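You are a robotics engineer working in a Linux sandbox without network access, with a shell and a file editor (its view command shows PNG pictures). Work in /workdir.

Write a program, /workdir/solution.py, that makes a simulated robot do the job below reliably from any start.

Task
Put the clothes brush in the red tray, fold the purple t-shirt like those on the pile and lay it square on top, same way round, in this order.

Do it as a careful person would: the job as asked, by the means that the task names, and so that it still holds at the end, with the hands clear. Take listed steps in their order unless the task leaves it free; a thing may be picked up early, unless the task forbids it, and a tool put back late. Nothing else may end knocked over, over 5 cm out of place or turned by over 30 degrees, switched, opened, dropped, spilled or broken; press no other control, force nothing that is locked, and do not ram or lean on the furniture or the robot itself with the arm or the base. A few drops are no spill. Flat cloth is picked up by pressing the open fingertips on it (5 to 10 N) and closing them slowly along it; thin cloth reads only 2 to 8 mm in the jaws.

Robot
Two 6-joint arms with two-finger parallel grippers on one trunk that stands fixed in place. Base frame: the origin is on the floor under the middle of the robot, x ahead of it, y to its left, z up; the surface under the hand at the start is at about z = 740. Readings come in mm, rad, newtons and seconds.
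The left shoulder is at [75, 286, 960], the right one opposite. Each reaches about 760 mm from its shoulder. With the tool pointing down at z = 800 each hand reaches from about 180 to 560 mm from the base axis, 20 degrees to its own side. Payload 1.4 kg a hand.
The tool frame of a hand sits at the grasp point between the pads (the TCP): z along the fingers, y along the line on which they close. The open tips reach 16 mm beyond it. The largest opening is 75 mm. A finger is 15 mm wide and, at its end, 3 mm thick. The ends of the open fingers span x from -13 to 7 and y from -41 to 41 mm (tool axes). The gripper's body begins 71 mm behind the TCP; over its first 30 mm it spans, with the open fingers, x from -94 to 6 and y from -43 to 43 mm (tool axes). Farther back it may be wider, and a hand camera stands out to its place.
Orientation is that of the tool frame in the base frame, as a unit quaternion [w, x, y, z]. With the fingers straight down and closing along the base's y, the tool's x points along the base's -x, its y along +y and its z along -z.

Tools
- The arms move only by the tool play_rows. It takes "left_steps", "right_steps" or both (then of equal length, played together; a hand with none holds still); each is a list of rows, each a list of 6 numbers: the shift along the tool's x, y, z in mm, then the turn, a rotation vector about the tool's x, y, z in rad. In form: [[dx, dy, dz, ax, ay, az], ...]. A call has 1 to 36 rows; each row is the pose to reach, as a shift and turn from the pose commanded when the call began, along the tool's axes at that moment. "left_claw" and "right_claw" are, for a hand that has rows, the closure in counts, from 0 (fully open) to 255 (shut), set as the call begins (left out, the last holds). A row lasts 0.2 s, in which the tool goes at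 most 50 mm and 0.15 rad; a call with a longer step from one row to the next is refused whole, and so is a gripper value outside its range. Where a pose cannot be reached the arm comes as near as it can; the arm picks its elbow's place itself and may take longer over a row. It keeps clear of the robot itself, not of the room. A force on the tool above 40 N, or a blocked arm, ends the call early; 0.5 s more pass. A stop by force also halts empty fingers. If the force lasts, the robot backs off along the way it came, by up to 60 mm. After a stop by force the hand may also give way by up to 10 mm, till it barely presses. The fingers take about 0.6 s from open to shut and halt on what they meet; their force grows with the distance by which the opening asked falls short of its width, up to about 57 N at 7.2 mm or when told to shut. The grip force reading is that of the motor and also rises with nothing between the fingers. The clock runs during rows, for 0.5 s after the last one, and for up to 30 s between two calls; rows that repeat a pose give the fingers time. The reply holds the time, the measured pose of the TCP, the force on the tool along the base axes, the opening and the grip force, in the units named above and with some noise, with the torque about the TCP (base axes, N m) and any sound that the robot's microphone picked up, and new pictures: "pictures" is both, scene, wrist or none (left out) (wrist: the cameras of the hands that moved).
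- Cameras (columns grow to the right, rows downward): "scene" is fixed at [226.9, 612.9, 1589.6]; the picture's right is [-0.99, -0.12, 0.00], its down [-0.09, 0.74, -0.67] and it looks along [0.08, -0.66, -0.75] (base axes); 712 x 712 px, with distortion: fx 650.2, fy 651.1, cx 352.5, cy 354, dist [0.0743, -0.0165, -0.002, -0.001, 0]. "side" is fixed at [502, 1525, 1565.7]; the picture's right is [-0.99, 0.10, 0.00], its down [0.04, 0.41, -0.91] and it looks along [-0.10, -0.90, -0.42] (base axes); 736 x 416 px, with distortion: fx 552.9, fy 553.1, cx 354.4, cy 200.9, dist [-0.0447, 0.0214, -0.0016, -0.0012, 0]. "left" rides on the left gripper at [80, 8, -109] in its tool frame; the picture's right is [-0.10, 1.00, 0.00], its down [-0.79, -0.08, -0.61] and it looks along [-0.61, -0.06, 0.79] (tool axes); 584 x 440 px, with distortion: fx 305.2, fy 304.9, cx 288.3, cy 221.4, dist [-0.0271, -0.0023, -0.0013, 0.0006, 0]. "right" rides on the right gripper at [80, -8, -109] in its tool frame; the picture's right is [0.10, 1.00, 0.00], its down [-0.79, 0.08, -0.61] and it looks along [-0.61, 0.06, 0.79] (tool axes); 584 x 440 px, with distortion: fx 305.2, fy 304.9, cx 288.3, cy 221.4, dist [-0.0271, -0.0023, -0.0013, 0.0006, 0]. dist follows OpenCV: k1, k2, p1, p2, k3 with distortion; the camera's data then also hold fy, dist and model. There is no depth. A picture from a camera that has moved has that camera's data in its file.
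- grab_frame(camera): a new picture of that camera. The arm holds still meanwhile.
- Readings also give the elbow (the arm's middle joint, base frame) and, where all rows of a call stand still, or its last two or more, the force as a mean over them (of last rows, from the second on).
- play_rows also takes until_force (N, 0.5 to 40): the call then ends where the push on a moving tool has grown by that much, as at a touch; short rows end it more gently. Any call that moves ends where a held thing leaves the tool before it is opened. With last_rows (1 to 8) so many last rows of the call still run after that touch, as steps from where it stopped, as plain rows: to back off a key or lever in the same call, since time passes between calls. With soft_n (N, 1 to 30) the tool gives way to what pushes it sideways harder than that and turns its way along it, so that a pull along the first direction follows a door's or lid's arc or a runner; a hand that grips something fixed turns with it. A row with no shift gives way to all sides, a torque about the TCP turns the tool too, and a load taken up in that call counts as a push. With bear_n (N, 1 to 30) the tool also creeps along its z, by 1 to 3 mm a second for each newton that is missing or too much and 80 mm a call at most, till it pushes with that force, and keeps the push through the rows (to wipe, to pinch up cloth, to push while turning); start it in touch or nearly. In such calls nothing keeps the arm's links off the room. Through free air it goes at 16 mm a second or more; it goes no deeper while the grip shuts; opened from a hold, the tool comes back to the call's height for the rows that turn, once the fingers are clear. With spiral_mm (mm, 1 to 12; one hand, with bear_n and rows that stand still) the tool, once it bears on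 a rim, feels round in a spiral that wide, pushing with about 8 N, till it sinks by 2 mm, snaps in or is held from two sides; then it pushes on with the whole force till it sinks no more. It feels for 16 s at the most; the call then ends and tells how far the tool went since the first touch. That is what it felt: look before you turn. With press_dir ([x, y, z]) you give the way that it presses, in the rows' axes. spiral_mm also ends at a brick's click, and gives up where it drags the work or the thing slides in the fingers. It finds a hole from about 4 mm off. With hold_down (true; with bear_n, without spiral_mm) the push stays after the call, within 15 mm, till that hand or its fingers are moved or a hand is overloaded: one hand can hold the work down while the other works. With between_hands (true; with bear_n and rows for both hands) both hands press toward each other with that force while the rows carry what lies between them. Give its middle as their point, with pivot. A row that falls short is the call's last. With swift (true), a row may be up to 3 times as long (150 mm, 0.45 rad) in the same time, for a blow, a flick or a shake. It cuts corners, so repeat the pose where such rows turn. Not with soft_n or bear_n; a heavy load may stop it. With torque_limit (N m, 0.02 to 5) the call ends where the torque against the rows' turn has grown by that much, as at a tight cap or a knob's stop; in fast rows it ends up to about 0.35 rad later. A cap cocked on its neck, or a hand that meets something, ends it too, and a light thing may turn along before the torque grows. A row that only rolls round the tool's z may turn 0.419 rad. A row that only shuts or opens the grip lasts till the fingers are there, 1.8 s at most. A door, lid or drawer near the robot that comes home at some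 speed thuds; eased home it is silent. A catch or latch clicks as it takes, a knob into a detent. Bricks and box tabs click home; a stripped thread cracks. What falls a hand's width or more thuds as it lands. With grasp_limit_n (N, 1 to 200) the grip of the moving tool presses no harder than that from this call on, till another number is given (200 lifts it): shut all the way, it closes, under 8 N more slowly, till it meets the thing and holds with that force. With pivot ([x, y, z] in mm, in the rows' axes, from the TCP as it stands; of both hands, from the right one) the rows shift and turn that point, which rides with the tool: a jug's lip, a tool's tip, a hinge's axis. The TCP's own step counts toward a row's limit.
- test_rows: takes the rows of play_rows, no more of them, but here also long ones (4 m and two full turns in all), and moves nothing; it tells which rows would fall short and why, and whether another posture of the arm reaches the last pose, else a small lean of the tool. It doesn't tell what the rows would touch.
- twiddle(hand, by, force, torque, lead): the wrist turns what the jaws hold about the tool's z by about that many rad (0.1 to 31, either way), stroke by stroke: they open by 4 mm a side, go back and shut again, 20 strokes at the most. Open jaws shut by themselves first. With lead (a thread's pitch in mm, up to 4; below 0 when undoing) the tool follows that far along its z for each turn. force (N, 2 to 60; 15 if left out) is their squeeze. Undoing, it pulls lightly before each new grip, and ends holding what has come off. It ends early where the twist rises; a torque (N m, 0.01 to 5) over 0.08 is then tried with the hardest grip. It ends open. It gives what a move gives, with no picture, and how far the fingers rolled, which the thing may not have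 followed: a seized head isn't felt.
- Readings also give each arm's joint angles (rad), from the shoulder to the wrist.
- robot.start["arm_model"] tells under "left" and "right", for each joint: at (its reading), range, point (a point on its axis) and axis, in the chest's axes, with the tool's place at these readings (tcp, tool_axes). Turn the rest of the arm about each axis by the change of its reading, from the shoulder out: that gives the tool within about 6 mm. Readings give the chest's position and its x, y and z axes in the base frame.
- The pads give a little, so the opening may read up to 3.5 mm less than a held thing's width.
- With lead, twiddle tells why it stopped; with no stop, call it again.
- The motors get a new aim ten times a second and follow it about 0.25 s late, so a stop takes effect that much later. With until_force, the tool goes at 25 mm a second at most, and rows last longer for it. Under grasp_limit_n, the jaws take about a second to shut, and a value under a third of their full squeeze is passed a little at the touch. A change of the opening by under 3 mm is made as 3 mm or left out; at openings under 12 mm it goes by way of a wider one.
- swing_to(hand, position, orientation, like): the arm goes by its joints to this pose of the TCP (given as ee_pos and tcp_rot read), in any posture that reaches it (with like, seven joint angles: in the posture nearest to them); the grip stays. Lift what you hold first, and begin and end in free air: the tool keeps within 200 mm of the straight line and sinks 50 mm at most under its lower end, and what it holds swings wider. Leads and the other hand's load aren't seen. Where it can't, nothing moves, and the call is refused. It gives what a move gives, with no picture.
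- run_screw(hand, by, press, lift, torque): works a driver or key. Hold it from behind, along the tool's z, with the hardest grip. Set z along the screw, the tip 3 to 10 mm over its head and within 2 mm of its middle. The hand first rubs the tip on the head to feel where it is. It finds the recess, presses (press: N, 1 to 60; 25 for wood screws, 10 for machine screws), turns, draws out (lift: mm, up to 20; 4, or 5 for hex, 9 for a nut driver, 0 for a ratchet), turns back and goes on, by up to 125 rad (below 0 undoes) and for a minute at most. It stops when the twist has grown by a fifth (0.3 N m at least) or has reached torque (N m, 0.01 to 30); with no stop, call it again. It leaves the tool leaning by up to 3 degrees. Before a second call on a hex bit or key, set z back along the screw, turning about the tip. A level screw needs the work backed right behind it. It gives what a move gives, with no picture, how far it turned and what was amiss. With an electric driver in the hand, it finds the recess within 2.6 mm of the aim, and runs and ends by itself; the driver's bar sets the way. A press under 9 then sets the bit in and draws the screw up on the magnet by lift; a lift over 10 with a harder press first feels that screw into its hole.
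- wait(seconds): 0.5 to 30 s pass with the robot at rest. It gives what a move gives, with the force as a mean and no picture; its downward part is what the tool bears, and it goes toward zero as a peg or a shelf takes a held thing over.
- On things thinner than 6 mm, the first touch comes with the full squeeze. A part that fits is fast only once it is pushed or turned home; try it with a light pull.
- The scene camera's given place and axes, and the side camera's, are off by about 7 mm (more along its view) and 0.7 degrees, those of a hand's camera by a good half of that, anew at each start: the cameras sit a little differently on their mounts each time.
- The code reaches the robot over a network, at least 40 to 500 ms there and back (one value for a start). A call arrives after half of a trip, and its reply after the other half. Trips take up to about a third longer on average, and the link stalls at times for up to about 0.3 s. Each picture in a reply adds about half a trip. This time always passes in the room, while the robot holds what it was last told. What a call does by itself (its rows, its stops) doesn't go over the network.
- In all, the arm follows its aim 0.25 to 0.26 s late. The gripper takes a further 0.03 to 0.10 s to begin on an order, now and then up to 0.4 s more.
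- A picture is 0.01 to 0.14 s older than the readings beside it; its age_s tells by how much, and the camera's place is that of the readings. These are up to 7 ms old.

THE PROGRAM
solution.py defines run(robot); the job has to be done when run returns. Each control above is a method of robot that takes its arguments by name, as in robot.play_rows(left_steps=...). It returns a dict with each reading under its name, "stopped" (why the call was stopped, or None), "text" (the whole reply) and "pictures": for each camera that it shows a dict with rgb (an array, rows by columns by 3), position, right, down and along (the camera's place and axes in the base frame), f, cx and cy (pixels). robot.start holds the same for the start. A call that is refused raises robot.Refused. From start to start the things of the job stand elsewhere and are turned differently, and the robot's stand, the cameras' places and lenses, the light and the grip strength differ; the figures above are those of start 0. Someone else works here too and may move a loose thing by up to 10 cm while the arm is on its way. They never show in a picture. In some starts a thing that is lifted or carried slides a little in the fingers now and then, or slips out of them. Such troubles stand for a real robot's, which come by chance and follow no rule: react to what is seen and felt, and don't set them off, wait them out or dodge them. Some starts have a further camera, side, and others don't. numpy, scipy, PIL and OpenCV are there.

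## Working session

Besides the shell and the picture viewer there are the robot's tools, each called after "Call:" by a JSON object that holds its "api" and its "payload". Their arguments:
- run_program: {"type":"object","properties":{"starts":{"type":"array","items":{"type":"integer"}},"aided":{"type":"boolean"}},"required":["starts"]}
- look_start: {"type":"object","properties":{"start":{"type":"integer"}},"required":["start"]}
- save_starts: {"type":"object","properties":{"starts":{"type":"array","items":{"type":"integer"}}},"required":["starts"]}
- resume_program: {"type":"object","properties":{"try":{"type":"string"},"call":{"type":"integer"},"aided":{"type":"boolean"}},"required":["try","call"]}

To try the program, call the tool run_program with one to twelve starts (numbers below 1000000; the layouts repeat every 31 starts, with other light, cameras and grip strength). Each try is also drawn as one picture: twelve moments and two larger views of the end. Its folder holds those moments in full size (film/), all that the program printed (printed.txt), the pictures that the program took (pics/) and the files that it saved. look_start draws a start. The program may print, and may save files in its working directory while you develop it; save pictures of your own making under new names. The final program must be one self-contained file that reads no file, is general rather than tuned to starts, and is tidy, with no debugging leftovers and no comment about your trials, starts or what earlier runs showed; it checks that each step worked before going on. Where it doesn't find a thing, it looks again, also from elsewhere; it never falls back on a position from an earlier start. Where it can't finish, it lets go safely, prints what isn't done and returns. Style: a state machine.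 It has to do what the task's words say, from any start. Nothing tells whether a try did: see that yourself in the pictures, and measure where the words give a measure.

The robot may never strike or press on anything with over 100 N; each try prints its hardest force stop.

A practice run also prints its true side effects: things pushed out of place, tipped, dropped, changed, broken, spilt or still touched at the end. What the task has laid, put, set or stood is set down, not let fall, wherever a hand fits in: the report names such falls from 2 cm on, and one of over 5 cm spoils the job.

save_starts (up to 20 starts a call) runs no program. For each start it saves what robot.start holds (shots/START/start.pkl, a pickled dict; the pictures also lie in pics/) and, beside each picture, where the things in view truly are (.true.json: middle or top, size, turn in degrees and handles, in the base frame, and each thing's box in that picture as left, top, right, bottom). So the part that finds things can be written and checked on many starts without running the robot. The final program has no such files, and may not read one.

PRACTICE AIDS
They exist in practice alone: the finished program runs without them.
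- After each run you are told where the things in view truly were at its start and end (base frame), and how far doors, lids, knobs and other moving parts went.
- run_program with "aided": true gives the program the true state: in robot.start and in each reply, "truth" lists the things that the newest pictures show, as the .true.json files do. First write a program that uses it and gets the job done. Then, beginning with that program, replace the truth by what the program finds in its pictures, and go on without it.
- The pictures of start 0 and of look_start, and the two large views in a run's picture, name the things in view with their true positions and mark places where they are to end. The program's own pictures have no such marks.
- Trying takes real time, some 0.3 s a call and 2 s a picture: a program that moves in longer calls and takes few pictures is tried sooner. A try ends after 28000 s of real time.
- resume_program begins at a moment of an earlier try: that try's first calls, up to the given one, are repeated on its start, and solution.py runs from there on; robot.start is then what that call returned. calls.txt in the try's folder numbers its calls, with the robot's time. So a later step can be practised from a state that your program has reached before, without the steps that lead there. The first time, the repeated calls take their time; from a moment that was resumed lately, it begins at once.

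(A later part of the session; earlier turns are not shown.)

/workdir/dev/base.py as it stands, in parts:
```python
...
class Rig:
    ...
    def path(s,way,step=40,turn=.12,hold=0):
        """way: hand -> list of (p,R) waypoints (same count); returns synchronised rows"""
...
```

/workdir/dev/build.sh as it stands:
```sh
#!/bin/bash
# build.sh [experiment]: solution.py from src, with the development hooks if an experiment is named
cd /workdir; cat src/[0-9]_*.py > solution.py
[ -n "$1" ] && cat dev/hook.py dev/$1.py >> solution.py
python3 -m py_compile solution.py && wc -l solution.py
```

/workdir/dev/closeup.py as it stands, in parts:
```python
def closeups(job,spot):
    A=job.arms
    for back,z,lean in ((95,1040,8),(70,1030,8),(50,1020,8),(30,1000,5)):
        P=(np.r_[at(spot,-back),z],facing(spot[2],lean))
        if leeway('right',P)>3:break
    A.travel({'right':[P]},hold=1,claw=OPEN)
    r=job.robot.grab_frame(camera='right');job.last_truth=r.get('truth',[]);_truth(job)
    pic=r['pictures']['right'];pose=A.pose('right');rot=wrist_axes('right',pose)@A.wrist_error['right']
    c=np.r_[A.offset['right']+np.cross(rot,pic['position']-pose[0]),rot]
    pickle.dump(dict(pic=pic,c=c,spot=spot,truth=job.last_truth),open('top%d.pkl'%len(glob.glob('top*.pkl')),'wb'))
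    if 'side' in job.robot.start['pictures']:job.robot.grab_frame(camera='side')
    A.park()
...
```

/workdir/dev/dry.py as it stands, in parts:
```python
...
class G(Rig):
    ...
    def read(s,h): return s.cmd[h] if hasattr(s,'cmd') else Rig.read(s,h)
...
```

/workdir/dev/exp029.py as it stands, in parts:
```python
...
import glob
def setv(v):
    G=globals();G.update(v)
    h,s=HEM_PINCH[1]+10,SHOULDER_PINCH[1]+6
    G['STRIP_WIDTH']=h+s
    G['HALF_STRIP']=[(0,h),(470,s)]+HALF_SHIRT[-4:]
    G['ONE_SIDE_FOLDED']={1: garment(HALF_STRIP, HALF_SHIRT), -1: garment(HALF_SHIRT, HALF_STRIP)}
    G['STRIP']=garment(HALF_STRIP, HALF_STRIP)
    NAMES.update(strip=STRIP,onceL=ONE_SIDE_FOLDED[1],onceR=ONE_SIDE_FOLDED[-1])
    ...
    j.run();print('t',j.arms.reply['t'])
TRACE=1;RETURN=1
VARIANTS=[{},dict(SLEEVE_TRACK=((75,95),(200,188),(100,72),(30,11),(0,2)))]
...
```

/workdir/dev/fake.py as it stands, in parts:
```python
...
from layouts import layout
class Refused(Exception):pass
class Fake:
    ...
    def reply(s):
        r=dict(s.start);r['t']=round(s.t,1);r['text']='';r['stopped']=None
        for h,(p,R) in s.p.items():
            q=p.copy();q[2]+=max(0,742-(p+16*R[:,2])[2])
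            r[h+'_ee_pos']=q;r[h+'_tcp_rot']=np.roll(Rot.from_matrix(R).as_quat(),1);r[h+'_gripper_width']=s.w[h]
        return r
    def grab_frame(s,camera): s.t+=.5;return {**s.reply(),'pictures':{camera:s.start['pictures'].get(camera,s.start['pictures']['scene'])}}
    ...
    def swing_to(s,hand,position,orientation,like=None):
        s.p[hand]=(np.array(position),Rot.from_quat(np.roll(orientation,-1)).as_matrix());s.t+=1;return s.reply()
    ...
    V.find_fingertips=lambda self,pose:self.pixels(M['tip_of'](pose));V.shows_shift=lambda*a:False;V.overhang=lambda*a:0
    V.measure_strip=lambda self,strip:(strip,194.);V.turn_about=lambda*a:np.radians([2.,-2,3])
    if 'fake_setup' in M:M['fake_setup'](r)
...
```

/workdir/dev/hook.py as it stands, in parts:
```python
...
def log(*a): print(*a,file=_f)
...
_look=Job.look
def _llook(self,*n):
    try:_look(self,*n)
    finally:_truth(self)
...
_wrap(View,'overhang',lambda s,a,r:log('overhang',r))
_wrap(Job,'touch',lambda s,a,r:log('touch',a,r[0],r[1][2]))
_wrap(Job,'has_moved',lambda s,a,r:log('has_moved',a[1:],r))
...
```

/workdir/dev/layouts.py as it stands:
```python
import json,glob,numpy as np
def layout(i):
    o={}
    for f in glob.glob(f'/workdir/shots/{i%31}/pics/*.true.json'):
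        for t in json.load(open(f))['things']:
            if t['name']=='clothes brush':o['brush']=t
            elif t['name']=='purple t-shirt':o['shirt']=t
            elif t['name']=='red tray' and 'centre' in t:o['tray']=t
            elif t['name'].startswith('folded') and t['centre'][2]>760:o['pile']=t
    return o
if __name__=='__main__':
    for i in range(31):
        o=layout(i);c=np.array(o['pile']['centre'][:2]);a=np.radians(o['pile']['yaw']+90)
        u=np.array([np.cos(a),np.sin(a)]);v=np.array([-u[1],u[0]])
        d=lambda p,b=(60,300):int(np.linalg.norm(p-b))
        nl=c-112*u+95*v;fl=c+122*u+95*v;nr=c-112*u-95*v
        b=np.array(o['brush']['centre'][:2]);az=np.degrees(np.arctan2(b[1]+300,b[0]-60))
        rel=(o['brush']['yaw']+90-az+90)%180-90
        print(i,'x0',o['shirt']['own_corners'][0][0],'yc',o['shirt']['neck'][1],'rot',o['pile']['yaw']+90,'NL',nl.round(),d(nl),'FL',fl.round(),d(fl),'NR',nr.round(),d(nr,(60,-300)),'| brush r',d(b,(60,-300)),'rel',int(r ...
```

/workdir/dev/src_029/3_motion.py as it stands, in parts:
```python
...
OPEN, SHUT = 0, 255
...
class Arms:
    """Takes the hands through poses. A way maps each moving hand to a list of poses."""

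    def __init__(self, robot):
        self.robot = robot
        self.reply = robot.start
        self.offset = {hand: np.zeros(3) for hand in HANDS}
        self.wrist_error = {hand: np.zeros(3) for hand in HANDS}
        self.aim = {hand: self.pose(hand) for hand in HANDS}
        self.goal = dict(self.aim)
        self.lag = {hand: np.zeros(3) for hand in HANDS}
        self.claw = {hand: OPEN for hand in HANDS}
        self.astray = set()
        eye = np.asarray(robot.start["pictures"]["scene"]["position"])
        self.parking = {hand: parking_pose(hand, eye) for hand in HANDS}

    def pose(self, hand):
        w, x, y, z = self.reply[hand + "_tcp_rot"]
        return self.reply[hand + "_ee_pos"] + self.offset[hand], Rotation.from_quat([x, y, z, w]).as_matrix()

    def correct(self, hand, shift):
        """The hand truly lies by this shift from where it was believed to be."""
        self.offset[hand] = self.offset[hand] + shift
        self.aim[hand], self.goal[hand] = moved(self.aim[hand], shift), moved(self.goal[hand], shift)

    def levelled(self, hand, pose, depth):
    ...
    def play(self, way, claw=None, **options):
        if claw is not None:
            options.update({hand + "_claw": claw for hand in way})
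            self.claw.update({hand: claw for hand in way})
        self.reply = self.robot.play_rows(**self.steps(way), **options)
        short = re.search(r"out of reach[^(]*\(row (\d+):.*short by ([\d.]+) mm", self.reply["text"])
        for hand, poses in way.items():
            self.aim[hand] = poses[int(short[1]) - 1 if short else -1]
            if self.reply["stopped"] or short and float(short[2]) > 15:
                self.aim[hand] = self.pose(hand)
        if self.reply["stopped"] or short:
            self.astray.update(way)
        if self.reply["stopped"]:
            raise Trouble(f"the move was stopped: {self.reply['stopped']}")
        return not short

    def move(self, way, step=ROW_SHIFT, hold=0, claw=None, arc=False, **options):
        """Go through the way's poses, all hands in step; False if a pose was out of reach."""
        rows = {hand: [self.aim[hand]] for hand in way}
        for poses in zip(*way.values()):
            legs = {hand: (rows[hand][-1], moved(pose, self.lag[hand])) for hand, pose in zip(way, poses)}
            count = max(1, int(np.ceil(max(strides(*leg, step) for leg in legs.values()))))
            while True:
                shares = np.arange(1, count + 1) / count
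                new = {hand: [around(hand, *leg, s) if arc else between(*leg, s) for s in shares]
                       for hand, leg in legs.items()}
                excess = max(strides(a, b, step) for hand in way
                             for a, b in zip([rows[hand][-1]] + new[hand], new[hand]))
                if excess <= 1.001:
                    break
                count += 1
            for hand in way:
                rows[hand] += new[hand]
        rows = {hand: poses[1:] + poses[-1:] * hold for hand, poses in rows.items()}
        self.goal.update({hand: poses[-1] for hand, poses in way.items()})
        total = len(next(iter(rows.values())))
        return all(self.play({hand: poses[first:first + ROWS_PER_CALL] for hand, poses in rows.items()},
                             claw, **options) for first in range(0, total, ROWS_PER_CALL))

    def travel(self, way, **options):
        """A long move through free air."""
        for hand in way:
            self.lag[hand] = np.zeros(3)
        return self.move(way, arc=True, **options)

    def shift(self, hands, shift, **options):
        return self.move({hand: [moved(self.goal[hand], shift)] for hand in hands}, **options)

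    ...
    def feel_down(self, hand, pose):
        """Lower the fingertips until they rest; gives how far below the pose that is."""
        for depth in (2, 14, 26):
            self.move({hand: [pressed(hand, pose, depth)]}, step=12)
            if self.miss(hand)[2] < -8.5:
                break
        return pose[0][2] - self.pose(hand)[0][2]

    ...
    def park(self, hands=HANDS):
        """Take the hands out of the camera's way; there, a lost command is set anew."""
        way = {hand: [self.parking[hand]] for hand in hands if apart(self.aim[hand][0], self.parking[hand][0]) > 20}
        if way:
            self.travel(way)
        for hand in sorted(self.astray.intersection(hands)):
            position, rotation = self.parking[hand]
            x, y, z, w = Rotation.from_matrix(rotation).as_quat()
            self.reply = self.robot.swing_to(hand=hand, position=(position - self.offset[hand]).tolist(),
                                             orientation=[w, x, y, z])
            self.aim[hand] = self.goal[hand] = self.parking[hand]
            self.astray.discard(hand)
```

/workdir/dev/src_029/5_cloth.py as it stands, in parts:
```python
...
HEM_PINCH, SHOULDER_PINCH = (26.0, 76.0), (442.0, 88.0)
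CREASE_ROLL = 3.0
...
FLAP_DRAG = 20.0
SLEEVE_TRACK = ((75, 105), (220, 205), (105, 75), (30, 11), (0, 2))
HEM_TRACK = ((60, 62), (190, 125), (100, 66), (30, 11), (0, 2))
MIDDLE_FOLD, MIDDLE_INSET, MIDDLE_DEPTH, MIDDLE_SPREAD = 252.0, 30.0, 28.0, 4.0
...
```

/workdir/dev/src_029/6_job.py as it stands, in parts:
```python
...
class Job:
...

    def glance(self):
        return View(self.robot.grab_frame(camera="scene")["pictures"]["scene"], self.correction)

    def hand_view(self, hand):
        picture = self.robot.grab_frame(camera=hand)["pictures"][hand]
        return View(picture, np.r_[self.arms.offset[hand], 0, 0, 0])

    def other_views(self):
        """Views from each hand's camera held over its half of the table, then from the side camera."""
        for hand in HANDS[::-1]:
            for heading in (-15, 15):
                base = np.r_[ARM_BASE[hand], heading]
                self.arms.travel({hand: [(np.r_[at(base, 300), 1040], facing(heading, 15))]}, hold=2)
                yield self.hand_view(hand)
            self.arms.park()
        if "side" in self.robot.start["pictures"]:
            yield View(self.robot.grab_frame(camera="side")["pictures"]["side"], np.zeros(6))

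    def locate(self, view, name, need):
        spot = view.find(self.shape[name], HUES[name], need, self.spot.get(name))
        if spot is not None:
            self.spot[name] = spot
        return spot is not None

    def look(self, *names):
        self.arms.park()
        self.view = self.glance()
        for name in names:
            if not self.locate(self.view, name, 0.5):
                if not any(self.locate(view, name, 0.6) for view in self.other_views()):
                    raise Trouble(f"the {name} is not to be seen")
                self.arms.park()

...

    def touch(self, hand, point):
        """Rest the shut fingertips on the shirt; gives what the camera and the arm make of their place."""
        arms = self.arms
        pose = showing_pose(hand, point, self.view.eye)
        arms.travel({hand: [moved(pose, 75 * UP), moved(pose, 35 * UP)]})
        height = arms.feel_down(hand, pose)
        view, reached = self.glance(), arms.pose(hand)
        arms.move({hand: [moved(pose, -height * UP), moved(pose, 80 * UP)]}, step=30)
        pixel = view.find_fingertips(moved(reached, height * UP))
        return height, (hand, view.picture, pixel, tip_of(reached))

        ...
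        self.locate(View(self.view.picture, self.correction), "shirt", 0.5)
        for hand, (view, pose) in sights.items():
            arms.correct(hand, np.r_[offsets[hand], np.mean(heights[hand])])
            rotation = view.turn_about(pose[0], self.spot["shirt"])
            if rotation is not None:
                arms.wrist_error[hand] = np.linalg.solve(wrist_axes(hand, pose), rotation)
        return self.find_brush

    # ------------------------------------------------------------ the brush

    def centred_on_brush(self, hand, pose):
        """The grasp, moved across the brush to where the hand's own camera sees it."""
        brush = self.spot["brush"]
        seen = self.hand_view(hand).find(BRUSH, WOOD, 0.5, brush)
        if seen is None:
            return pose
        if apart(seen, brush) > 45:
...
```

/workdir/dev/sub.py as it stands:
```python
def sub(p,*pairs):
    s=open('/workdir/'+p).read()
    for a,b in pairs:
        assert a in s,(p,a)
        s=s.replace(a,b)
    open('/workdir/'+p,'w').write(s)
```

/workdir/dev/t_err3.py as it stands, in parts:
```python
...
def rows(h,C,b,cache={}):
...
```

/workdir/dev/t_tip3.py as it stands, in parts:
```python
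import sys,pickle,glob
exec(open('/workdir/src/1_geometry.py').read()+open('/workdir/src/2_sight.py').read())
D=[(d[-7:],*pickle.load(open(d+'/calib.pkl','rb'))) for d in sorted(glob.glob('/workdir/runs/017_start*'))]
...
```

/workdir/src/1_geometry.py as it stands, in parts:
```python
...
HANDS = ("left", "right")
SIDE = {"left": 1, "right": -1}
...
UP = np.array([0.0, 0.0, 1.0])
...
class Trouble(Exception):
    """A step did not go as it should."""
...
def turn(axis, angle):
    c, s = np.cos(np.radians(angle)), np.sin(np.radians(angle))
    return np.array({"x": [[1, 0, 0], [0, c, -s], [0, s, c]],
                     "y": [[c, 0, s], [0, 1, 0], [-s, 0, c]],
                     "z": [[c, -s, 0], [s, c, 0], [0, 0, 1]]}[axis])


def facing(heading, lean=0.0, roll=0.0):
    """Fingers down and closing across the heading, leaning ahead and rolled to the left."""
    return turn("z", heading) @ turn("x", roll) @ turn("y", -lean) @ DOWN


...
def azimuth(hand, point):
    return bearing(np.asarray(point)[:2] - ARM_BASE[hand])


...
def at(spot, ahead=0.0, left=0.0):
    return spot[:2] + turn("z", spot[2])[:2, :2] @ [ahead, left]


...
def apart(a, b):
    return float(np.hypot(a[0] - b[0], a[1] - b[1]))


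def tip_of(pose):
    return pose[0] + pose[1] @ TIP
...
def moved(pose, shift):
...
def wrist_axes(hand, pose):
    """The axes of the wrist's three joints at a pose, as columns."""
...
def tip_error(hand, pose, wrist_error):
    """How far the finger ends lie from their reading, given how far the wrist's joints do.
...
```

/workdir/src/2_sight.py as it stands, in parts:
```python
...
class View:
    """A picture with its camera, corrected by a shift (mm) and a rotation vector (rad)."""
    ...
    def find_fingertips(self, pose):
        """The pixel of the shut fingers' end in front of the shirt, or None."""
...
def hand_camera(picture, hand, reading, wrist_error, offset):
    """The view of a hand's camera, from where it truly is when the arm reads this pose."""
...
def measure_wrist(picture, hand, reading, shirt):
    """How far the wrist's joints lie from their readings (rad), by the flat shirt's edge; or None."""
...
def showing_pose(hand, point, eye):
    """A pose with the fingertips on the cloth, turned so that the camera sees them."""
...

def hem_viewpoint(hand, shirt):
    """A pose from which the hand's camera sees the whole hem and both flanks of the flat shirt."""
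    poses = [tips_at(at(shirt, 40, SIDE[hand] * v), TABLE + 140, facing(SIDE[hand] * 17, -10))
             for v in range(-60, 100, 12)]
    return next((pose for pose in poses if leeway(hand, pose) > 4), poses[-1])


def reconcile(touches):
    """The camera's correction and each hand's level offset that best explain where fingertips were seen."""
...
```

View /workdir/view/a.png

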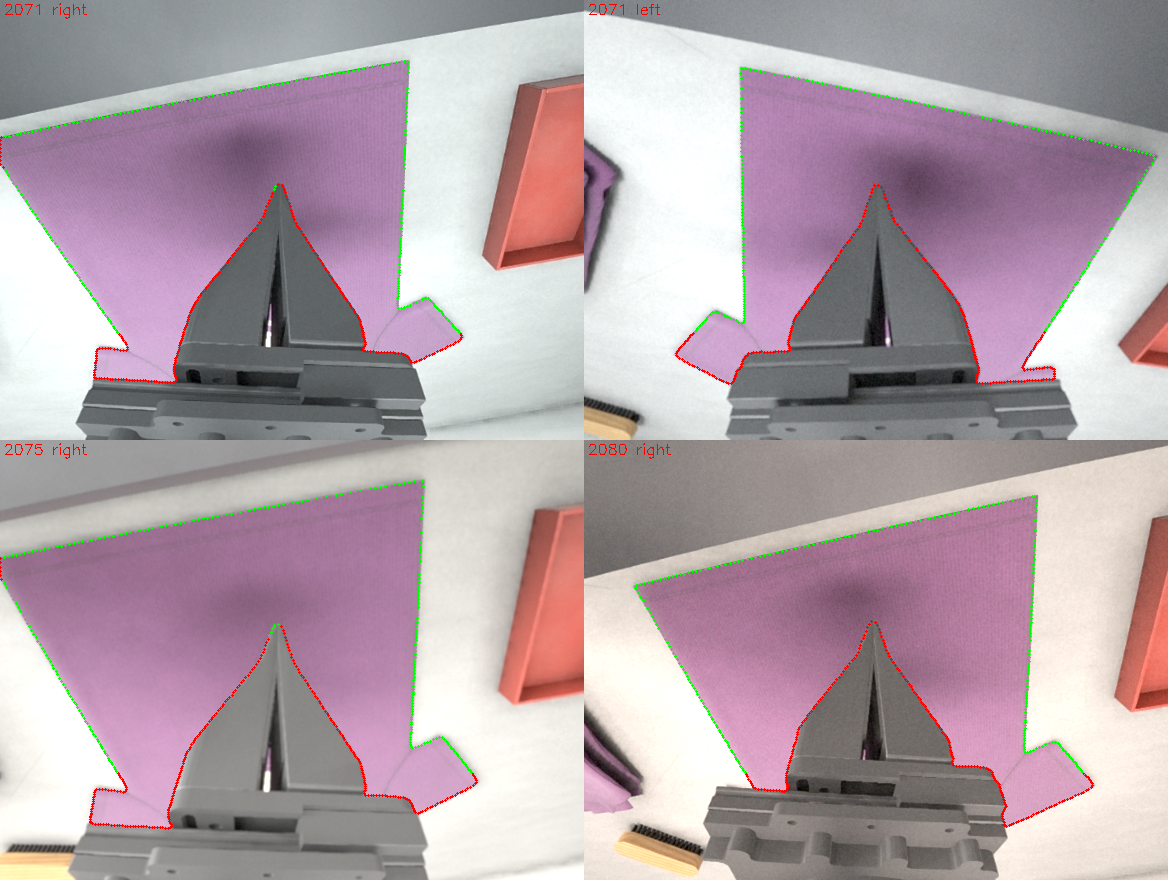

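```bash
cd /workdir; python3 - <<'E'
import sys;sys.path.insert(0,'dev')
from sub import sub
sub('src/3_motion.py',
('''    """Takes the hands through poses. A way maps each moving hand to a list of poses."""
''','''    """Takes the hands through poses. A way maps each moving hand to a list of poses.

    A hand's goal is where it should truly be; its aim is what the motors were last told.
    """
'''),
('''        self.aim = {hand: self.pose(hand) for hand in HANDS}
''','''        self.aim = {hand: self.reading(hand) for hand in HANDS}
'''),
('''    def pose(self, hand):
        w, x, y, z = self.reply[hand + "_tcp_rot"]
        return self.reply[hand + "_ee_pos"] + self.offset[hand], Rotation.from_quat([x, y, z, w]).as_matrix()

    def correct(self, hand, shift):
        """The hand truly lies by this shift from where it was believed to be."""
        self.offset[hand] = self.offset[hand] + shift
        self.aim[hand], self.goal[hand] = moved(self.aim[hand], shift), moved(self.goal[hand], shift)
''','''    def reading(self, hand):
        w, x, y, z = self.reply[hand + "_tcp_rot"]
        return np.array(self.reply[hand + "_ee_pos"]), Rotation.from_quat([x, y, z, w]).as_matrix()

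    def error(self, hand, pose):
        return tip_error(hand, pose, self.wrist_error[hand]) + self.offset[hand]

    def pose(self, hand):
        """The reading, moved to where the fingers truly are."""
        reading = self.reading(hand)
        return moved(reading, self.error(hand, reading))

    def as_read(self, hand, pose):
        return moved(pose, -self.error(hand, pose))
'''),
('''                self.aim[hand] = self.pose(hand)
''','''                self.aim[hand] = self.reading(hand)
'''),
('''            legs = {hand: (rows[hand][-1], moved(pose, self.lag[hand])) for hand, pose in zip(way, poses)}
''','''            legs = {hand: (rows[hand][-1], self.as_read(hand, moved(pose, self.lag[hand])))
                    for hand, pose in zip(way, poses)}
'''),
('''if apart(self.aim[hand][0], self.parking[hand][0]) > 20}''','''if apart(self.pose(hand)[0], self.parking[hand][0]) > 45}'''),
('''            self.reply = self.robot.swing_to(hand=hand, position=(position - self.offset[hand]).tolist(),
                                             orientation=[w, x, y, z])
''','''            self.reply = self.robot.swing_to(hand=hand, position=position.tolist(), orientation=[w, x, y, z])
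'''))
sub('src/2_sight.py',
('''def hem_viewpoint(hand, shirt):''','''def hem_viewpoint(hand, shirt, height):'''),
('''TABLE + 140, facing(SIDE[hand] * 17, -10))''','''TABLE + height, facing(SIDE[hand] * 17, -10))'''))
s=open('src/6_job.py').read()
a=s.index('    def touch(self, hand, point):');b=s.index('    # ------------------------------------------------------------ the brush')
s=s[:a]+'''    def gauge_wrist(self, hand):
        """Find how far the wrist lies from its readings, by how the hand's camera sees the flat shirt."""
        arms = self.arms
        for height in (140, 165):
            arms.travel({**{other: [arms.parking[other]] for other in HANDS},
                         hand: [hem_viewpoint(hand, self.spot["shirt"], height)]}, hold=1, claw=SHUT)
            error = measure_wrist(self.picture(hand), hand, arms.reading(hand), self.spot["shirt"])
            arms.shift([hand], turn("z", azimuth(hand, arms.goal[hand][0])) @ (-70, 0, 0))
            if error is not None:
                arms.wrist_error[hand] = error
                return
            self.look("shirt", need=0.35)

    def touch(self, hand, point):
        """Rest the shut fingertips on the shirt; gives what the camera and the arm make of their place."""
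        arms = self.arms
        pose = showing_pose(hand, point, self.view.eye)
        arms.travel({hand: [moved(pose, 75 * UP), moved(pose, 35 * UP)]})
        depth = arms.feel_down(hand, pose)
        view, reached = self.glance(), arms.pose(hand)
        arms.move({hand: [moved(pose, -depth * UP), moved(pose, 80 * UP)]}, step=30)
        return hand, view.picture, view.find_fingertips(moved(reached, depth * UP)), tip_of(reached)

    def calibrate(self):
        """Bring the cameras and the arms' readings into agreement."""
        self.look("shirt", need=0.35)
        touches = []
        for hand in HANDS:
            self.gauge_wrist(hand)
            tries = (self.touch(hand, at(self.spot["shirt"], u, SIDE[hand] * v))
                     for u, v in ((140, 90), (340, 110), (240, 20), (150, -30)))
            touches += itertools.islice((touch for touch in tries if touch[2] is not None), 2)
        if len(touches) < 2:
            raise Trouble("the camera does not show the fingertips")
        self.correction, offsets = reconcile(touches)
        for hand in HANDS:
            self.arms.offset[hand][:2] += offsets[hand]
        return self.find_brush

'''+s[b:]
open('src/6_job.py','w').write(s)
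sub('src/6_job.py',
('''    def glance(self):
        return View(self.robot.grab_frame(camera="scene")["pictures"]["scene"], self.correction)

    def hand_view(self, hand):
        picture = self.robot.grab_frame(camera=hand)["pictures"][hand]
        return View(picture, np.r_[self.arms.offset[hand], 0, 0, 0])
''','''    def picture(self, camera):
        return self.robot.grab_frame(camera=camera)["pictures"][camera]

    def glance(self):
        return View(self.picture("scene"), self.correction)

    def hand_view(self, hand):
        arms = self.arms
        return hand_camera(self.picture(hand), hand, arms.reading(hand), arms.wrist_error[hand], arms.offset[hand])
'''),
('''View(self.robot.grab_frame(camera="side")["pictures"]["side"], np.zeros(6))''','''View(self.picture("side"), np.zeros(6))'''),
('''    def look(self, *names):''','''    def look(self, *names, need=0.5):'''),
('''if not self.locate(self.view, name, 0.5):''','''if not self.locate(self.view, name, need):'''))
sub('dev/hook.py',
("def _llook(self,*n):\n    try:_look(self,*n)","def _llook(self,*n,**k):\n    try:_look(self,*n,**k)"),
("log('touch',a,r[0],r[1][2])","log('touch',a,r[2],r[3])"))
s=open('dev/hook.py').read();s=s[:s.index('def closeups')]+open('dev/closeup.py').read().replace("""pose=A.pose('right');rot=wrist_axes('right',pose)@A.wrist_error['right']
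    c=np.r_[A.offset['right']+np.cross(rot,pic['position']-pose[0]),rot]""","""pose=A.reading('right');rot=wrist_axes('right',pose)@A.wrist_error['right']
    c=np.r_[A.error('right',pose)+np.cross(rot,pic['position']-tip_of(pose)),rot]""")
open('dev/hook.py','w').write(s)
sub('dev/fake.py',("V.turn_about=lambda*a:np.radians([2.,-2,3])","M['measure_wrist']=lambda*a:np.radians(WE)"),("class Refused","WE=eval(os.environ.get('WE','[0,0,0]'))\nclass Refused"))
sub('src/5_cloth.py',('SLEEVE_TRACK = ((75, 105), (220, 205), (105, 75), (30, 11), (0, 2))','SLEEVE_TRACK = ((75, 95), (200, 188), (100, 72), (30, 11), (0, 2))'))
E
dev/build.sh; python3 dev/fake.py 2>&1 | tail -60
```

```text
1266 solution.py
0 Done.
1 Done.
2 Done.
3 Done.
4 Done.
5 Done.
6 Done.
7 Done.
8 Done.
      touch right leeway [-0.3, 320.0, 11.0, 861.0]
9 Done.
10 Done.
11 Done.
12 Done.
13 Done.
14 Done.
15 Done.
16 Done.
17 Done.
18 Done.
19 Done.
20 Done.
21 Done.
22 Done.
23 Done.
24 Done.
25 Done.
26 Done.
27 Done.
28 Done.
29 Done.
30 Done.
      touch left leeway [-0.3, 270.0, -46.0, 864.0]
```

```bash
cd /workdir; for w in "[4,0,0]" "[-4,0,0]" "[0,4,0]" "[0,-4,0]"; do echo "== $w"; WE=$w python3 dev/fake.py 2>&1 | grep -v "Done.$" | sed 's/\[\(-\?[0-9.]*\),.*/\1/' | awk '{k=$1" "$2" "$3; n[k]++; if(!(k in m)||$4<m[k])m[k]=$4} END{for(k in n)print k,n[k],m[k]}' | sort; done
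```

```text
== [4,0,0]
25 pass_brush: the 1 brush
5 pass_brush: the 1 brush
6 pass_brush: the 1 brush
7 pass_brush: the 1 brush
8 pass_brush: the 1 brush
Not done: brush 5 in
grip right not 1 clear
pass_brush: the brush 20 is
pinch left leeway 2 2.4
take_brush right not 1 clear
touch left leeway 1 -1.1
touch right leeway 1 -0.9
== [-4,0,0]
grip right not 28 clear
pass_brush right not 4 clear
set_brush_down right not 14 clear
take_brush right not 14 clear
touch left leeway 1 0.2
touch right leeway 1 0.1
turn_brush right leeway 4 0.2
turn_brush right not 2 clear
== [0,4,0]
grip right not 3 clear
pass_brush right not 1 clear
pinch right leeway 3 1.6
take_brush right not 3 clear
touch left leeway 1 1.9
touch right leeway 1 -2.8
== [0,-4,0]
pinch left leeway 5 1.9
take_brush right leeway 2 2.4
touch left leeway 1 -2.9
touch right leeway 1 1.8
turn_brush right leeway 2 2.2
```

```bash
cd /workdir; python3 - <<'E'
import sys;sys.path.insert(0,'dev')
from sub import sub
sub('src/6_job.py',("@ (-70, 0, 0))","@ (-90, 0, -45))"))
E
dev/build.sh; for w in "[0,0,0]" "[0,4,0]" "[0,-4,0]"; do WE=$w python3 dev/fake.py 8 30 1 2 19 2>&1 | grep -v "not clear"; done; python3 - <<'E'
import sys;sys.path.insert(0,'/workdir/dev')
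from layouts import layout
for n in range(2086,2117):
    o=layout(n);print(n,n%31,o['shirt']['neck'][0]-484,o['shirt']['neck'][1],[round(x) for x in o['pile']['centre'][:2]],round(o['pile']['yaw']+90))
E
```

```text
1266 solution.py
8 Done.
30 Done.
1 Done.
2 Done.
19 Done.
8 Done.
30 Done.
1 Done.
2 Done.
19 Done.
8 Done.
      pinch left leeway [2.1, 625.0, 85.0, 815.0]
30 Done.
      take_brush right leeway [2.4, 642.0, -472.0, 819.0]
      pinch left leeway [2.4, 621.0, -2.0, 814.0]
1 Done.
2 Done.
19 Done.
2086 9 184.0 110.0 [341, -323] 10
2087 10 184.0 10.0 [325, -393] 0
2088 11 234.0 60.0 [389, -374] -3
2089 12 184.0 -40.0 [360, -474] 17
2090 13 184.0 -40.0 [355, -415] -9
2091 14 184.0 60.0 [385, -374] 2
2092 15 234.0 60.0 [389, -318] 5
2093 16 184.0 10.0 [336, -396] 5
2094 17 184.0 10.0 [351, -434] -10
2095 18 184.0 10.0 [385, -429] -2
2096 19 184.0 60.0 [406, -351] 5
2097 20 234.0 60.0 [424, -367] 8
2098 21 184.0 10.0 [323, -406] 3
2099 22 234.0 60.0 [377, -351] -3
2100 23 184.0 10.0 [335, -364] 9
2101 24 234.0 110.0 [378, -277] -9
2102 25 184.0 -40.0 [350, -478] -26
2103 26 184.0 -40.0 [324, -458] 4
2104 27 184.0 110.0 [368, -321] -2
2105 28 184.0 10.0 [310, -350] -1
2106 29 184.0 10.0 [324, -419] 8
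2107 30 184.0 -90.0 [411, -516] 16
2108 0 184.0 -40.0 [428, -477] -6
2109 1 184.0 110.0 [356, -301] -17
2110 2 184.0 -40.0 [348, -462] 0
2111 3 184.0 -40.0 [342, -473] -2
2112 4 184.0 -40.0 [336, -460] 0
2113 5 184.0 110.0 [395, -299] 10
2114 6 184.0 -40.0 [350, -420] -9
2115 7 184.0 60.0 [359, -349] 2
2116 8 234.0 60.0 [452, -374] 14
```

```bash
cd /workdir; python3 - <<'E'
s=open('dev/exp029.py').read();s=s[s.index('def setv'):s.index('TRACE=1;')]
s+='''TRACE=0;RETURN=0
VARIANTS=[dict(HEM_PINCH=(26.,88.),SHOULDER_PINCH=(442.,89.),CREASE_ROLL=0,MIDDLE_SPREAD=10),
 dict(HEM_PINCH=(26.,88.),SHOULDER_PINCH=(442.,89.),CREASE_ROLL=0,MIDDLE_SPREAD=4),
 dict(HEM_PINCH=(26.,94.),SHOULDER_PINCH=(442.,89.),CREASE_ROLL=0,MIDDLE_SPREAD=8)]
STARTS=list(range(2086,2098))
'''
open('dev/exp030.py','w').write(s)
E
dev/build.sh exp030; python3 dev/fake.py 9 11 19 2>&1 | tail
```

```text
1401 solution.py
9 Not done: brush in the tray; shirt folded and laid square on the pile; pile back in its place
t 152.2
11 Not done: brush in the tray; shirt folded and laid square on the pile; pile back in its place
t 170.6
19 Not done: brush in the tray; shirt folded and laid square on the pile; pile back in its place
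t 152.4
```

Call:
{"api": "run_program", "payload": {"starts": [2086,2087,2088,2089,2090,2091,2092,2093,2094,2095,2096,2097], "aided": true}}

```text
start 2086: the program ran to its end; ended at 178 s after 83 calls; force stops 0; side effects: tee pile was pushed out of place; picture: runs/030_start2086/film.png
truly, at the start (base frame, mm): clothes brush middle [736.0, -230.0, 757.0], turned 73.0 degrees; red tray top [315.0, 445.0, 744.0], turned -90.0 degrees; purple t-shirt middle [444.0, 110.0, 742.0], its own corners (two of the hem, then the upper outer ends) [[184.0, 292.0, 742.0], [184.0, -72.0, 743.0], [571.0, -165.0, 743.0], [571.0, 384.0, 743.0]], the middle of its top edge [668.0, 110.0, 742.0], 100% lying open; folded purple t-shirt middle [341.0, -323.0, 771.0], turned -80.0 degrees; folded purple t-shirt middle [340.0, -313.0, 750.0], turned -82.0 degrees; red tray middle [315.0, 445.0, 754.0], turned -90.0 degrees
truly, at the end (base frame, mm): clothes brush middle [736.0, -230.0, 757.0], turned 73.0 degrees; red tray top [315.0, 445.0, 744.0], turned -90.0 degrees; purple t-shirt middle [332.0, -223.0, 795.0], its own corners (two of the hem, then the upper outer ends) [[448.0, -114.0, 781.0], [475.0, -286.0, 782.0], [377.0, -171.0, 787.0], [363.0, -291.0, 801.0]], the middle of its top edge [443.0, -204.0, 794.0], 28% lying open; red tray middle [315.0, 445.0, 754.0], turned -90.0 degrees
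Not done: brush in the tray; shirt folded and laid square on the pile; pile back in its place
t 178.2

start 2087: the program ran to its end; ended at 147 s after 80 calls; force stops 0; side effects: tee pile was pushed out of place; picture: runs/030_start2087/film.png
truly, at the start (base frame, mm): clothes brush middle [643.0, -463.0, 757.0], turned -122.0 degrees; red tray top [315.0, 345.0, 744.0], turned -90.0 degrees; purple t-shirt middle [444.0, 10.0, 742.0], its own corners (two of the hem, then the upper outer ends) [[184.0, 192.0, 742.0], [184.0, -172.0, 743.0], [571.0, -265.0, 743.0], [571.0, 284.0, 743.0]], the middle of its top edge [668.0, 10.0, 742.0], 100% lying open; folded purple t-shirt middle [325.0, -393.0, 771.0], turned -90.0 degrees; folded purple t-shirt middle [322.0, -390.0, 750.0], turned -92.0 degrees; red tray middle [315.0, 345.0, 754.0], turned -90.0 degrees
truly, at the end (base frame, mm): clothes brush middle [643.0, -463.0, 757.0], turned -122.0 degrees; red tray top [315.0, 345.0, 744.0], turned -90.0 degrees; purple t-shirt middle [341.0, -203.0, 794.0], its own corners (two of the hem, then the upper outer ends) [[466.0, -109.0, 785.0], [471.0, -236.0, 790.0], [391.0, -159.0, 794.0], [417.0, -213.0, 787.0]], the middle of its top edge [451.0, -197.0, 790.0], 27% lying open; red tray middle [315.0, 345.0, 754.0], turned -90.0 degrees
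Not done: brush in the tray; shirt folded and laid square on the pile; pile back in its place
t 147.4

start 2088: the program ran to its end; ended at 172 s after 89 calls; force stops 0; side effects: tee pile was pushed out of place; picture: runs/030_start2088/film.png
truly, at the start (base frame, mm): clothes brush middle [647.0, -310.0, 757.0], turned -99.0 degrees; red tray top [365.0, 395.0, 744.0], turned -90.0 degrees; purple t-shirt middle [494.0, 60.0, 742.0], its own corners (two of the hem, then the upper outer ends) [[234.0, 242.0, 742.0], [234.0, -122.0, 743.0], [621.0, -215.0, 743.0], [621.0, 334.0, 743.0]], the middle of its top edge [718.0, 60.0, 742.0], 100% lying open; folded purple t-shirt middle [389.0, -374.0, 771.0], turned -93.0 degrees; folded purple t-shirt middle [386.0, -373.0, 750.0], turned -96.0 degrees; red tray middle [365.0, 395.0, 754.0], turned -90.0 degrees
truly, at the end (base frame, mm): clothes brush middle [647.0, -310.0, 757.0], turned -99.0 degrees; red tray top [365.0, 395.0, 744.0], turned -90.0 degrees; purple t-shirt middle [381.0, -204.0, 793.0], its own corners (two of the hem, then the upper outer ends) [[511.0, -115.0, 788.0], [519.0, -245.0, 790.0], [418.0, -150.0, 789.0], [425.0, -243.0, 797.0]], the middle of its top edge [488.0, -202.0, 795.0], 27% lying open; red tray middle [365.0, 395.0, 754.0], turned -90.0 degrees
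Not done: brush in the tray; shirt folded and laid square on the pile; pile back in its place
t 171.9

start 2089: the program ran to its end; ended at 149 s after 80 calls; force stops 0; side effects: tee pile was pushed out of place; picture: runs/030_start2089/film.png
truly, at the start (base frame, mm): clothes brush middle [601.0, -399.0, 757.0], turned 115.0 degrees; red tray top [315.0, 295.0, 744.0], turned -90.0 degrees; purple t-shirt middle [444.0, -40.0, 742.0], its own corners (two of the hem, then the upper outer ends) [[184.0, 142.0, 742.0], [184.0, -222.0, 743.0], [571.0, -315.0, 743.0], [571.0, 234.0, 743.0]], the middle of its top edge [668.0, -40.0, 742.0], 100% lying open; folded purple t-shirt middle [360.0, -474.0, 771.0], turned -73.0 degrees; folded purple t-shirt middle [358.0, -465.0, 750.0], turned -75.0 degrees; red tray middle [315.0, 295.0, 754.0], turned -90.0 degrees
truly, at the end (base frame, mm): clothes brush middle [601.0, -399.0, 757.0], turned 115.0 degrees; red tray top [315.0, 295.0, 744.0], turned -90.0 degrees; purple t-shirt middle [325.0, -206.0, 796.0], its own corners (two of the hem, then the upper outer ends) [[438.0, -85.0, 778.0], [437.0, -250.0, 787.0], [379.0, -183.0, 806.0], [384.0, -235.0, 791.0]], the middle of its top edge [440.0, -200.0, 787.0], 28% lying open; red tray middle [315.0, 295.0, 754.0], turned -90.0 degrees
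Not done: brush in the tray; shirt folded and laid square on the pile; pile back in its place
t 148.9

start 2090: the program ran to its end; ended at 145 s after 80 calls; force stops 0; side effects: tee pile was pushed out of place; picture: runs/030_start2090/film.png
truly, at the start (base frame, mm): clothes brush middle [619.0, -464.0, 757.0], turned 71.0 degrees; red tray top [315.0, 295.0, 744.0], turned -90.0 degrees; purple t-shirt middle [444.0, -40.0, 742.0], its own corners (two of the hem, then the upper outer ends) [[184.0, 142.0, 742.0], [184.0, -222.0, 743.0], [571.0, -315.0, 743.0], [571.0, 234.0, 743.0]], the middle of its top edge [668.0, -40.0, 742.0], 100% lying open; folded purple t-shirt middle [355.0, -415.0, 771.0], turned -99.0 degrees; folded purple t-shirt middle [353.0, -419.0, 750.0], turned -102.0 degrees; red tray middle [315.0, 295.0, 754.0], turned -90.0 degrees
truly, at the end (base frame, mm): clothes brush middle [619.0, -464.0, 757.0], turned 71.0 degrees; red tray top [315.0, 295.0, 744.0], turned -90.0 degrees; purple t-shirt middle [350.0, -216.0, 794.0], its own corners (two of the hem, then the upper outer ends) [[480.0, -120.0, 796.0], [484.0, -269.0, 793.0], [395.0, -159.0, 797.0], [398.0, -255.0, 794.0]], the middle of its top edge [466.0, -222.0, 791.0], 27% lying open; red tray middle [315.0, 295.0, 754.0], turned -90.0 degrees
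Not done: brush in the tray; shirt folded and laid square on the pile; pile back in its place
t 144.9

start 2091: the program ran to its end; ended at 156 s after 80 calls; force stops 0; side effects: tee pile was pushed out of place; picture: runs/030_start2091/film.png
truly, at the start (base frame, mm): clothes brush middle [697.0, -366.0, 757.0], turned 121.0 degrees; red tray top [315.0, 395.0, 744.0], turned -90.0 degrees; purple t-shirt middle [444.0, 60.0, 742.0], its own corners (two of the hem, then the upper outer ends) [[184.0, 242.0, 742.0], [184.0, -122.0, 743.0], [571.0, -215.0, 743.0], [571.0, 334.0, 743.0]], the middle of its top edge [668.0, 60.0, 742.0], 100% lying open; folded purple t-shirt middle [385.0, -374.0, 771.0], turned -88.0 degrees; folded purple t-shirt middle [382.0, -370.0, 750.0], turned -91.0 degrees; red tray middle [315.0, 395.0, 754.0], turned -90.0 degrees
truly, at the end (base frame, mm): clothes brush middle [697.0, -366.0, 757.0], turned 121.0 degrees; red tray top [315.0, 395.0, 744.0], turned -90.0 degrees; purple t-shirt middle [379.0, -223.0, 794.0], its own corners (two of the hem, then the upper outer ends) [[494.0, -137.0, 787.0], [511.0, -239.0, 786.0], [430.0, -173.0, 797.0], [437.0, -244.0, 799.0]], the middle of its top edge [492.0, -228.0, 791.0], 27% lying open; red tray middle [315.0, 395.0, 754.0], turned -90.0 degrees
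Not done: brush in the tray; shirt folded and laid square on the pile; pile back in its place
t 156.3

start 2092: the program ran to its end; ended at 192 s after 91 calls; force stops 0; side effects: tee pile was pushed out of place; picture: runs/030_start2092/film.png
truly, at the start (base frame, mm): clothes brush middle [651.0, -395.0, 757.0], turned 75.0 degrees; red tray top [365.0, 395.0, 744.0], turned -90.0 degrees; purple t-shirt middle [494.0, 60.0, 742.0], its own corners (two of the hem, then the upper outer ends) [[234.0, 242.0, 742.0], [234.0, -122.0, 743.0], [621.0, -214.0, 743.0], [621.0, 334.0, 743.0]], the middle of its top edge [718.0, 60.0, 742.0], 100% lying open; folded purple t-shirt middle [389.0, -318.0, 771.0], turned -85.0 degrees; folded purple t-shirt middle [390.0, -311.0, 750.0], turned -88.0 degrees; red tray middle [365.0, 395.0, 754.0], turned -90.0 degrees
truly, at the end (base frame, mm): clothes brush middle [651.0, -395.0, 757.0], turned 75.0 degrees; red tray top [365.0, 395.0, 744.0], turned -90.0 degrees; purple t-shirt middle [363.0, -224.0, 795.0], its own corners (two of the hem, then the upper outer ends) [[486.0, -143.0, 791.0], [482.0, -229.0, 788.0], [409.0, -175.0, 798.0], [415.0, -271.0, 800.0]], the middle of its top edge [474.0, -196.0, 791.0], 26% lying open; red tray middle [365.0, 395.0, 754.0], turned -90.0 degrees
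Not done: brush in the tray; shirt folded and laid square on the pile; pile back in its place
t 192.2

start 2093: the program ran to its end; ended at 159 s after 82 calls; force stops 0; side effects: tee pile was pushed out of place; picture: runs/030_start2093/film.png
truly, at the start (base frame, mm): clothes brush middle [710.0, -322.0, 757.0], turned -150.0 degrees; red tray top [315.0, 345.0, 744.0], turned -90.0 degrees; purple t-shirt middle [444.0, 10.0, 742.0], its own corners (two of the hem, then the upper outer ends) [[184.0, 192.0, 742.0], [184.0, -172.0, 743.0], [571.0, -265.0, 743.0], [571.0, 284.0, 743.0]], the middle of its top edge [668.0, 10.0, 742.0], 100% lying open; folded purple t-shirt middle [336.0, -396.0, 771.0], turned -85.0 degrees; folded purple t-shirt middle [336.0, -390.0, 750.0], turned -88.0 degrees; red tray middle [315.0, 345.0, 754.0], turned -90.0 degrees
truly, at the end (base frame, mm): clothes brush middle [710.0, -322.0, 757.0], turned -150.0 degrees; red tray top [315.0, 345.0, 744.0], turned -90.0 degrees; purple t-shirt middle [320.0, -213.0, 794.0], its own corners (two of the hem, then the upper outer ends) [[438.0, -109.0, 794.0], [457.0, -253.0, 792.0], [365.0, -181.0, 798.0], [372.0, -210.0, 787.0]], the middle of its top edge [434.0, -206.0, 789.0], 29% lying open; red tray middle [315.0, 345.0, 754.0], turned -90.0 degrees
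Not done: brush in the tray; shirt folded and laid square on the pile; pile back in its place
t 159.3

start 2094: the program ran to its end; ended at 146 s after 80 calls; force stops 0; side effects: tee pile was pushed out of place; picture: runs/030_start2094/film.png
truly, at the start (base frame, mm): clothes brush middle [638.0, -383.0, 757.0], turned 32.0 degrees; red tray top [315.0, 345.0, 744.0], turned -90.0 degrees; purple t-shirt middle [444.0, 10.0, 742.0], its own corners (two of the hem, then the upper outer ends) [[184.0, 192.0, 742.0], [184.0, -172.0, 743.0], [571.0, -265.0, 743.0], [571.0, 284.0, 743.0]], the middle of its top edge [668.0, 10.0, 742.0], 100% lying open; folded purple t-shirt middle [351.0, -434.0, 771.0], turned -100.0 degrees; red tray middle [315.0, 345.0, 754.0], turned -90.0 degrees; folded purple t-shirt middle [349.0, -437.0, 750.0], turned -102.0 degrees
truly, at the end (base frame, mm): clothes brush middle [638.0, -383.0, 757.0], turned 32.0 degrees; red tray top [315.0, 345.0, 744.0], turned -90.0 degrees; purple t-shirt middle [361.0, -219.0, 794.0], its own corners (two of the hem, then the upper outer ends) [[505.0, -126.0, 803.0], [488.0, -284.0, 793.0], [406.0, -165.0, 794.0], [391.0, -263.0, 790.0]], the middle of its top edge [474.0, -208.0, 794.0], 28% lying open; red tray middle [315.0, 345.0, 754.0], turned -90.0 degrees
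Not done: brush in the tray; shirt folded and laid square on the pile; pile back in its place
t 146.1

start 2095: the program ran to its end; ended at 171 s after 80 calls; force stops 0; side effects: tee pile was pushed out of place; picture: runs/030_start2095/film.png
truly, at the start (base frame, mm): clothes brush middle [696.0, -335.0, 757.0], turned 80.0 degrees; red tray top [315.0, 345.0, 744.0], turned -90.0 degrees; purple t-shirt middle [444.0, 10.0, 742.0], its own corners (two of the hem, then the upper outer ends) [[184.0, 192.0, 742.0], [184.0, -172.0, 743.0], [571.0, -265.0, 743.0], [571.0, 284.0, 743.0]], the middle of its top edge [668.0, 10.0, 742.0], 100% lying open; folded purple t-shirt middle [385.0, -429.0, 771.0], turned -92.0 degrees; folded purple t-shirt middle [382.0, -428.0, 750.0], turned -94.0 degrees; red tray middle [315.0, 345.0, 754.0], turned -90.0 degrees
truly, at the end (base frame, mm): clothes brush middle [696.0, -335.0, 757.0], turned 80.0 degrees; red tray top [315.0, 345.0, 744.0], turned -90.0 degrees; purple t-shirt middle [376.0, -210.0, 796.0], its own corners (two of the hem, then the upper outer ends) [[489.0, -158.0, 788.0], [499.0, -240.0, 791.0], [433.0, -163.0, 796.0], [437.0, -229.0, 791.0]], the middle of its top edge [490.0, -203.0, 794.0], 26% lying open; red tray middle [315.0, 345.0, 754.0], turned -90.0 degrees
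Not done: brush in the tray; shirt folded and laid square on the pile; pile back in its place
t 171.0

start 2096: the program ran to its end; ended at 153 s after 79 calls; force stops 0; side effects: tee pile was pushed out of place; picture: runs/030_start2096/film.png
truly, at the start (base frame, mm): clothes brush middle [617.0, -327.0, 757.0], turned -35.0 degrees; red tray top [315.0, 395.0, 744.0], turned -90.0 degrees; purple t-shirt middle [444.0, 60.0, 742.0], its own corners (two of the hem, then the upper outer ends) [[184.0, 242.0, 742.0], [184.0, -122.0, 743.0], [571.0, -214.0, 743.0], [571.0, 334.0, 743.0]], the middle of its top edge [668.0, 60.0, 742.0], 100% lying open; folded purple t-shirt middle [406.0, -351.0, 771.0], turned -85.0 degrees; folded purple t-shirt middle [407.0, -344.0, 750.0], turned -88.0 degrees; red tray middle [315.0, 395.0, 754.0], turned -90.0 degrees
truly, at the end (base frame, mm): clothes brush middle [617.0, -327.0, 757.0], turned -35.0 degrees; red tray top [315.0, 395.0, 744.0], turned -90.0 degrees; purple t-shirt middle [379.0, -228.0, 794.0], its own corners (two of the hem, then the upper outer ends) [[504.0, -148.0, 780.0], [507.0, -245.0, 791.0], [434.0, -189.0, 789.0], [439.0, -261.0, 796.0]], the middle of its top edge [493.0, -216.0, 792.0], 27% lying open; red tray middle [315.0, 395.0, 754.0], turned -90.0 degrees
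Not done: brush in the tray; shirt folded and laid square on the pile; pile back in its place
t 153.4

start 2097: the program ran to its end; ended at 178 s after 89 calls; force stops 0; side effects: tee pile was pushed out of place; picture: runs/030_start2097/film.png
truly, at the start (base frame, mm): clothes brush middle [637.0, -374.0, 757.0], turned 28.0 degrees; red tray top [365.0, 395.0, 744.0], turned -90.0 degrees; purple t-shirt middle [494.0, 60.0, 742.0], its own corners (two of the hem, then the upper outer ends) [[234.0, 242.0, 742.0], [234.0, -122.0, 743.0], [621.0, -215.0, 743.0], [621.0, 334.0, 743.0]], the middle of its top edge [718.0, 60.0, 742.0], 100% lying open; folded purple t-shirt middle [424.0, -367.0, 771.0], turned -82.0 degrees; folded purple t-shirt middle [424.0, -358.0, 750.0], turned -85.0 degrees; red tray middle [365.0, 395.0, 754.0], turned -90.0 degrees
truly, at the end (base frame, mm): clothes brush middle [637.0, -374.0, 757.0], turned 28.0 degrees; red tray top [365.0, 395.0, 744.0], turned -90.0 degrees; purple t-shirt middle [402.0, -221.0, 796.0], its own corners (two of the hem, then the upper outer ends) [[527.0, -123.0, 788.0], [525.0, -277.0, 790.0], [447.0, -216.0, 786.0], [466.0, -241.0, 795.0]], the middle of its top edge [517.0, -216.0, 788.0], 27% lying open; red tray middle [365.0, 395.0, 754.0], turned -90.0 degrees
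Not done: brush in the tray; shirt folded and laid square on the pile; pile back in its place
t 178.1
```

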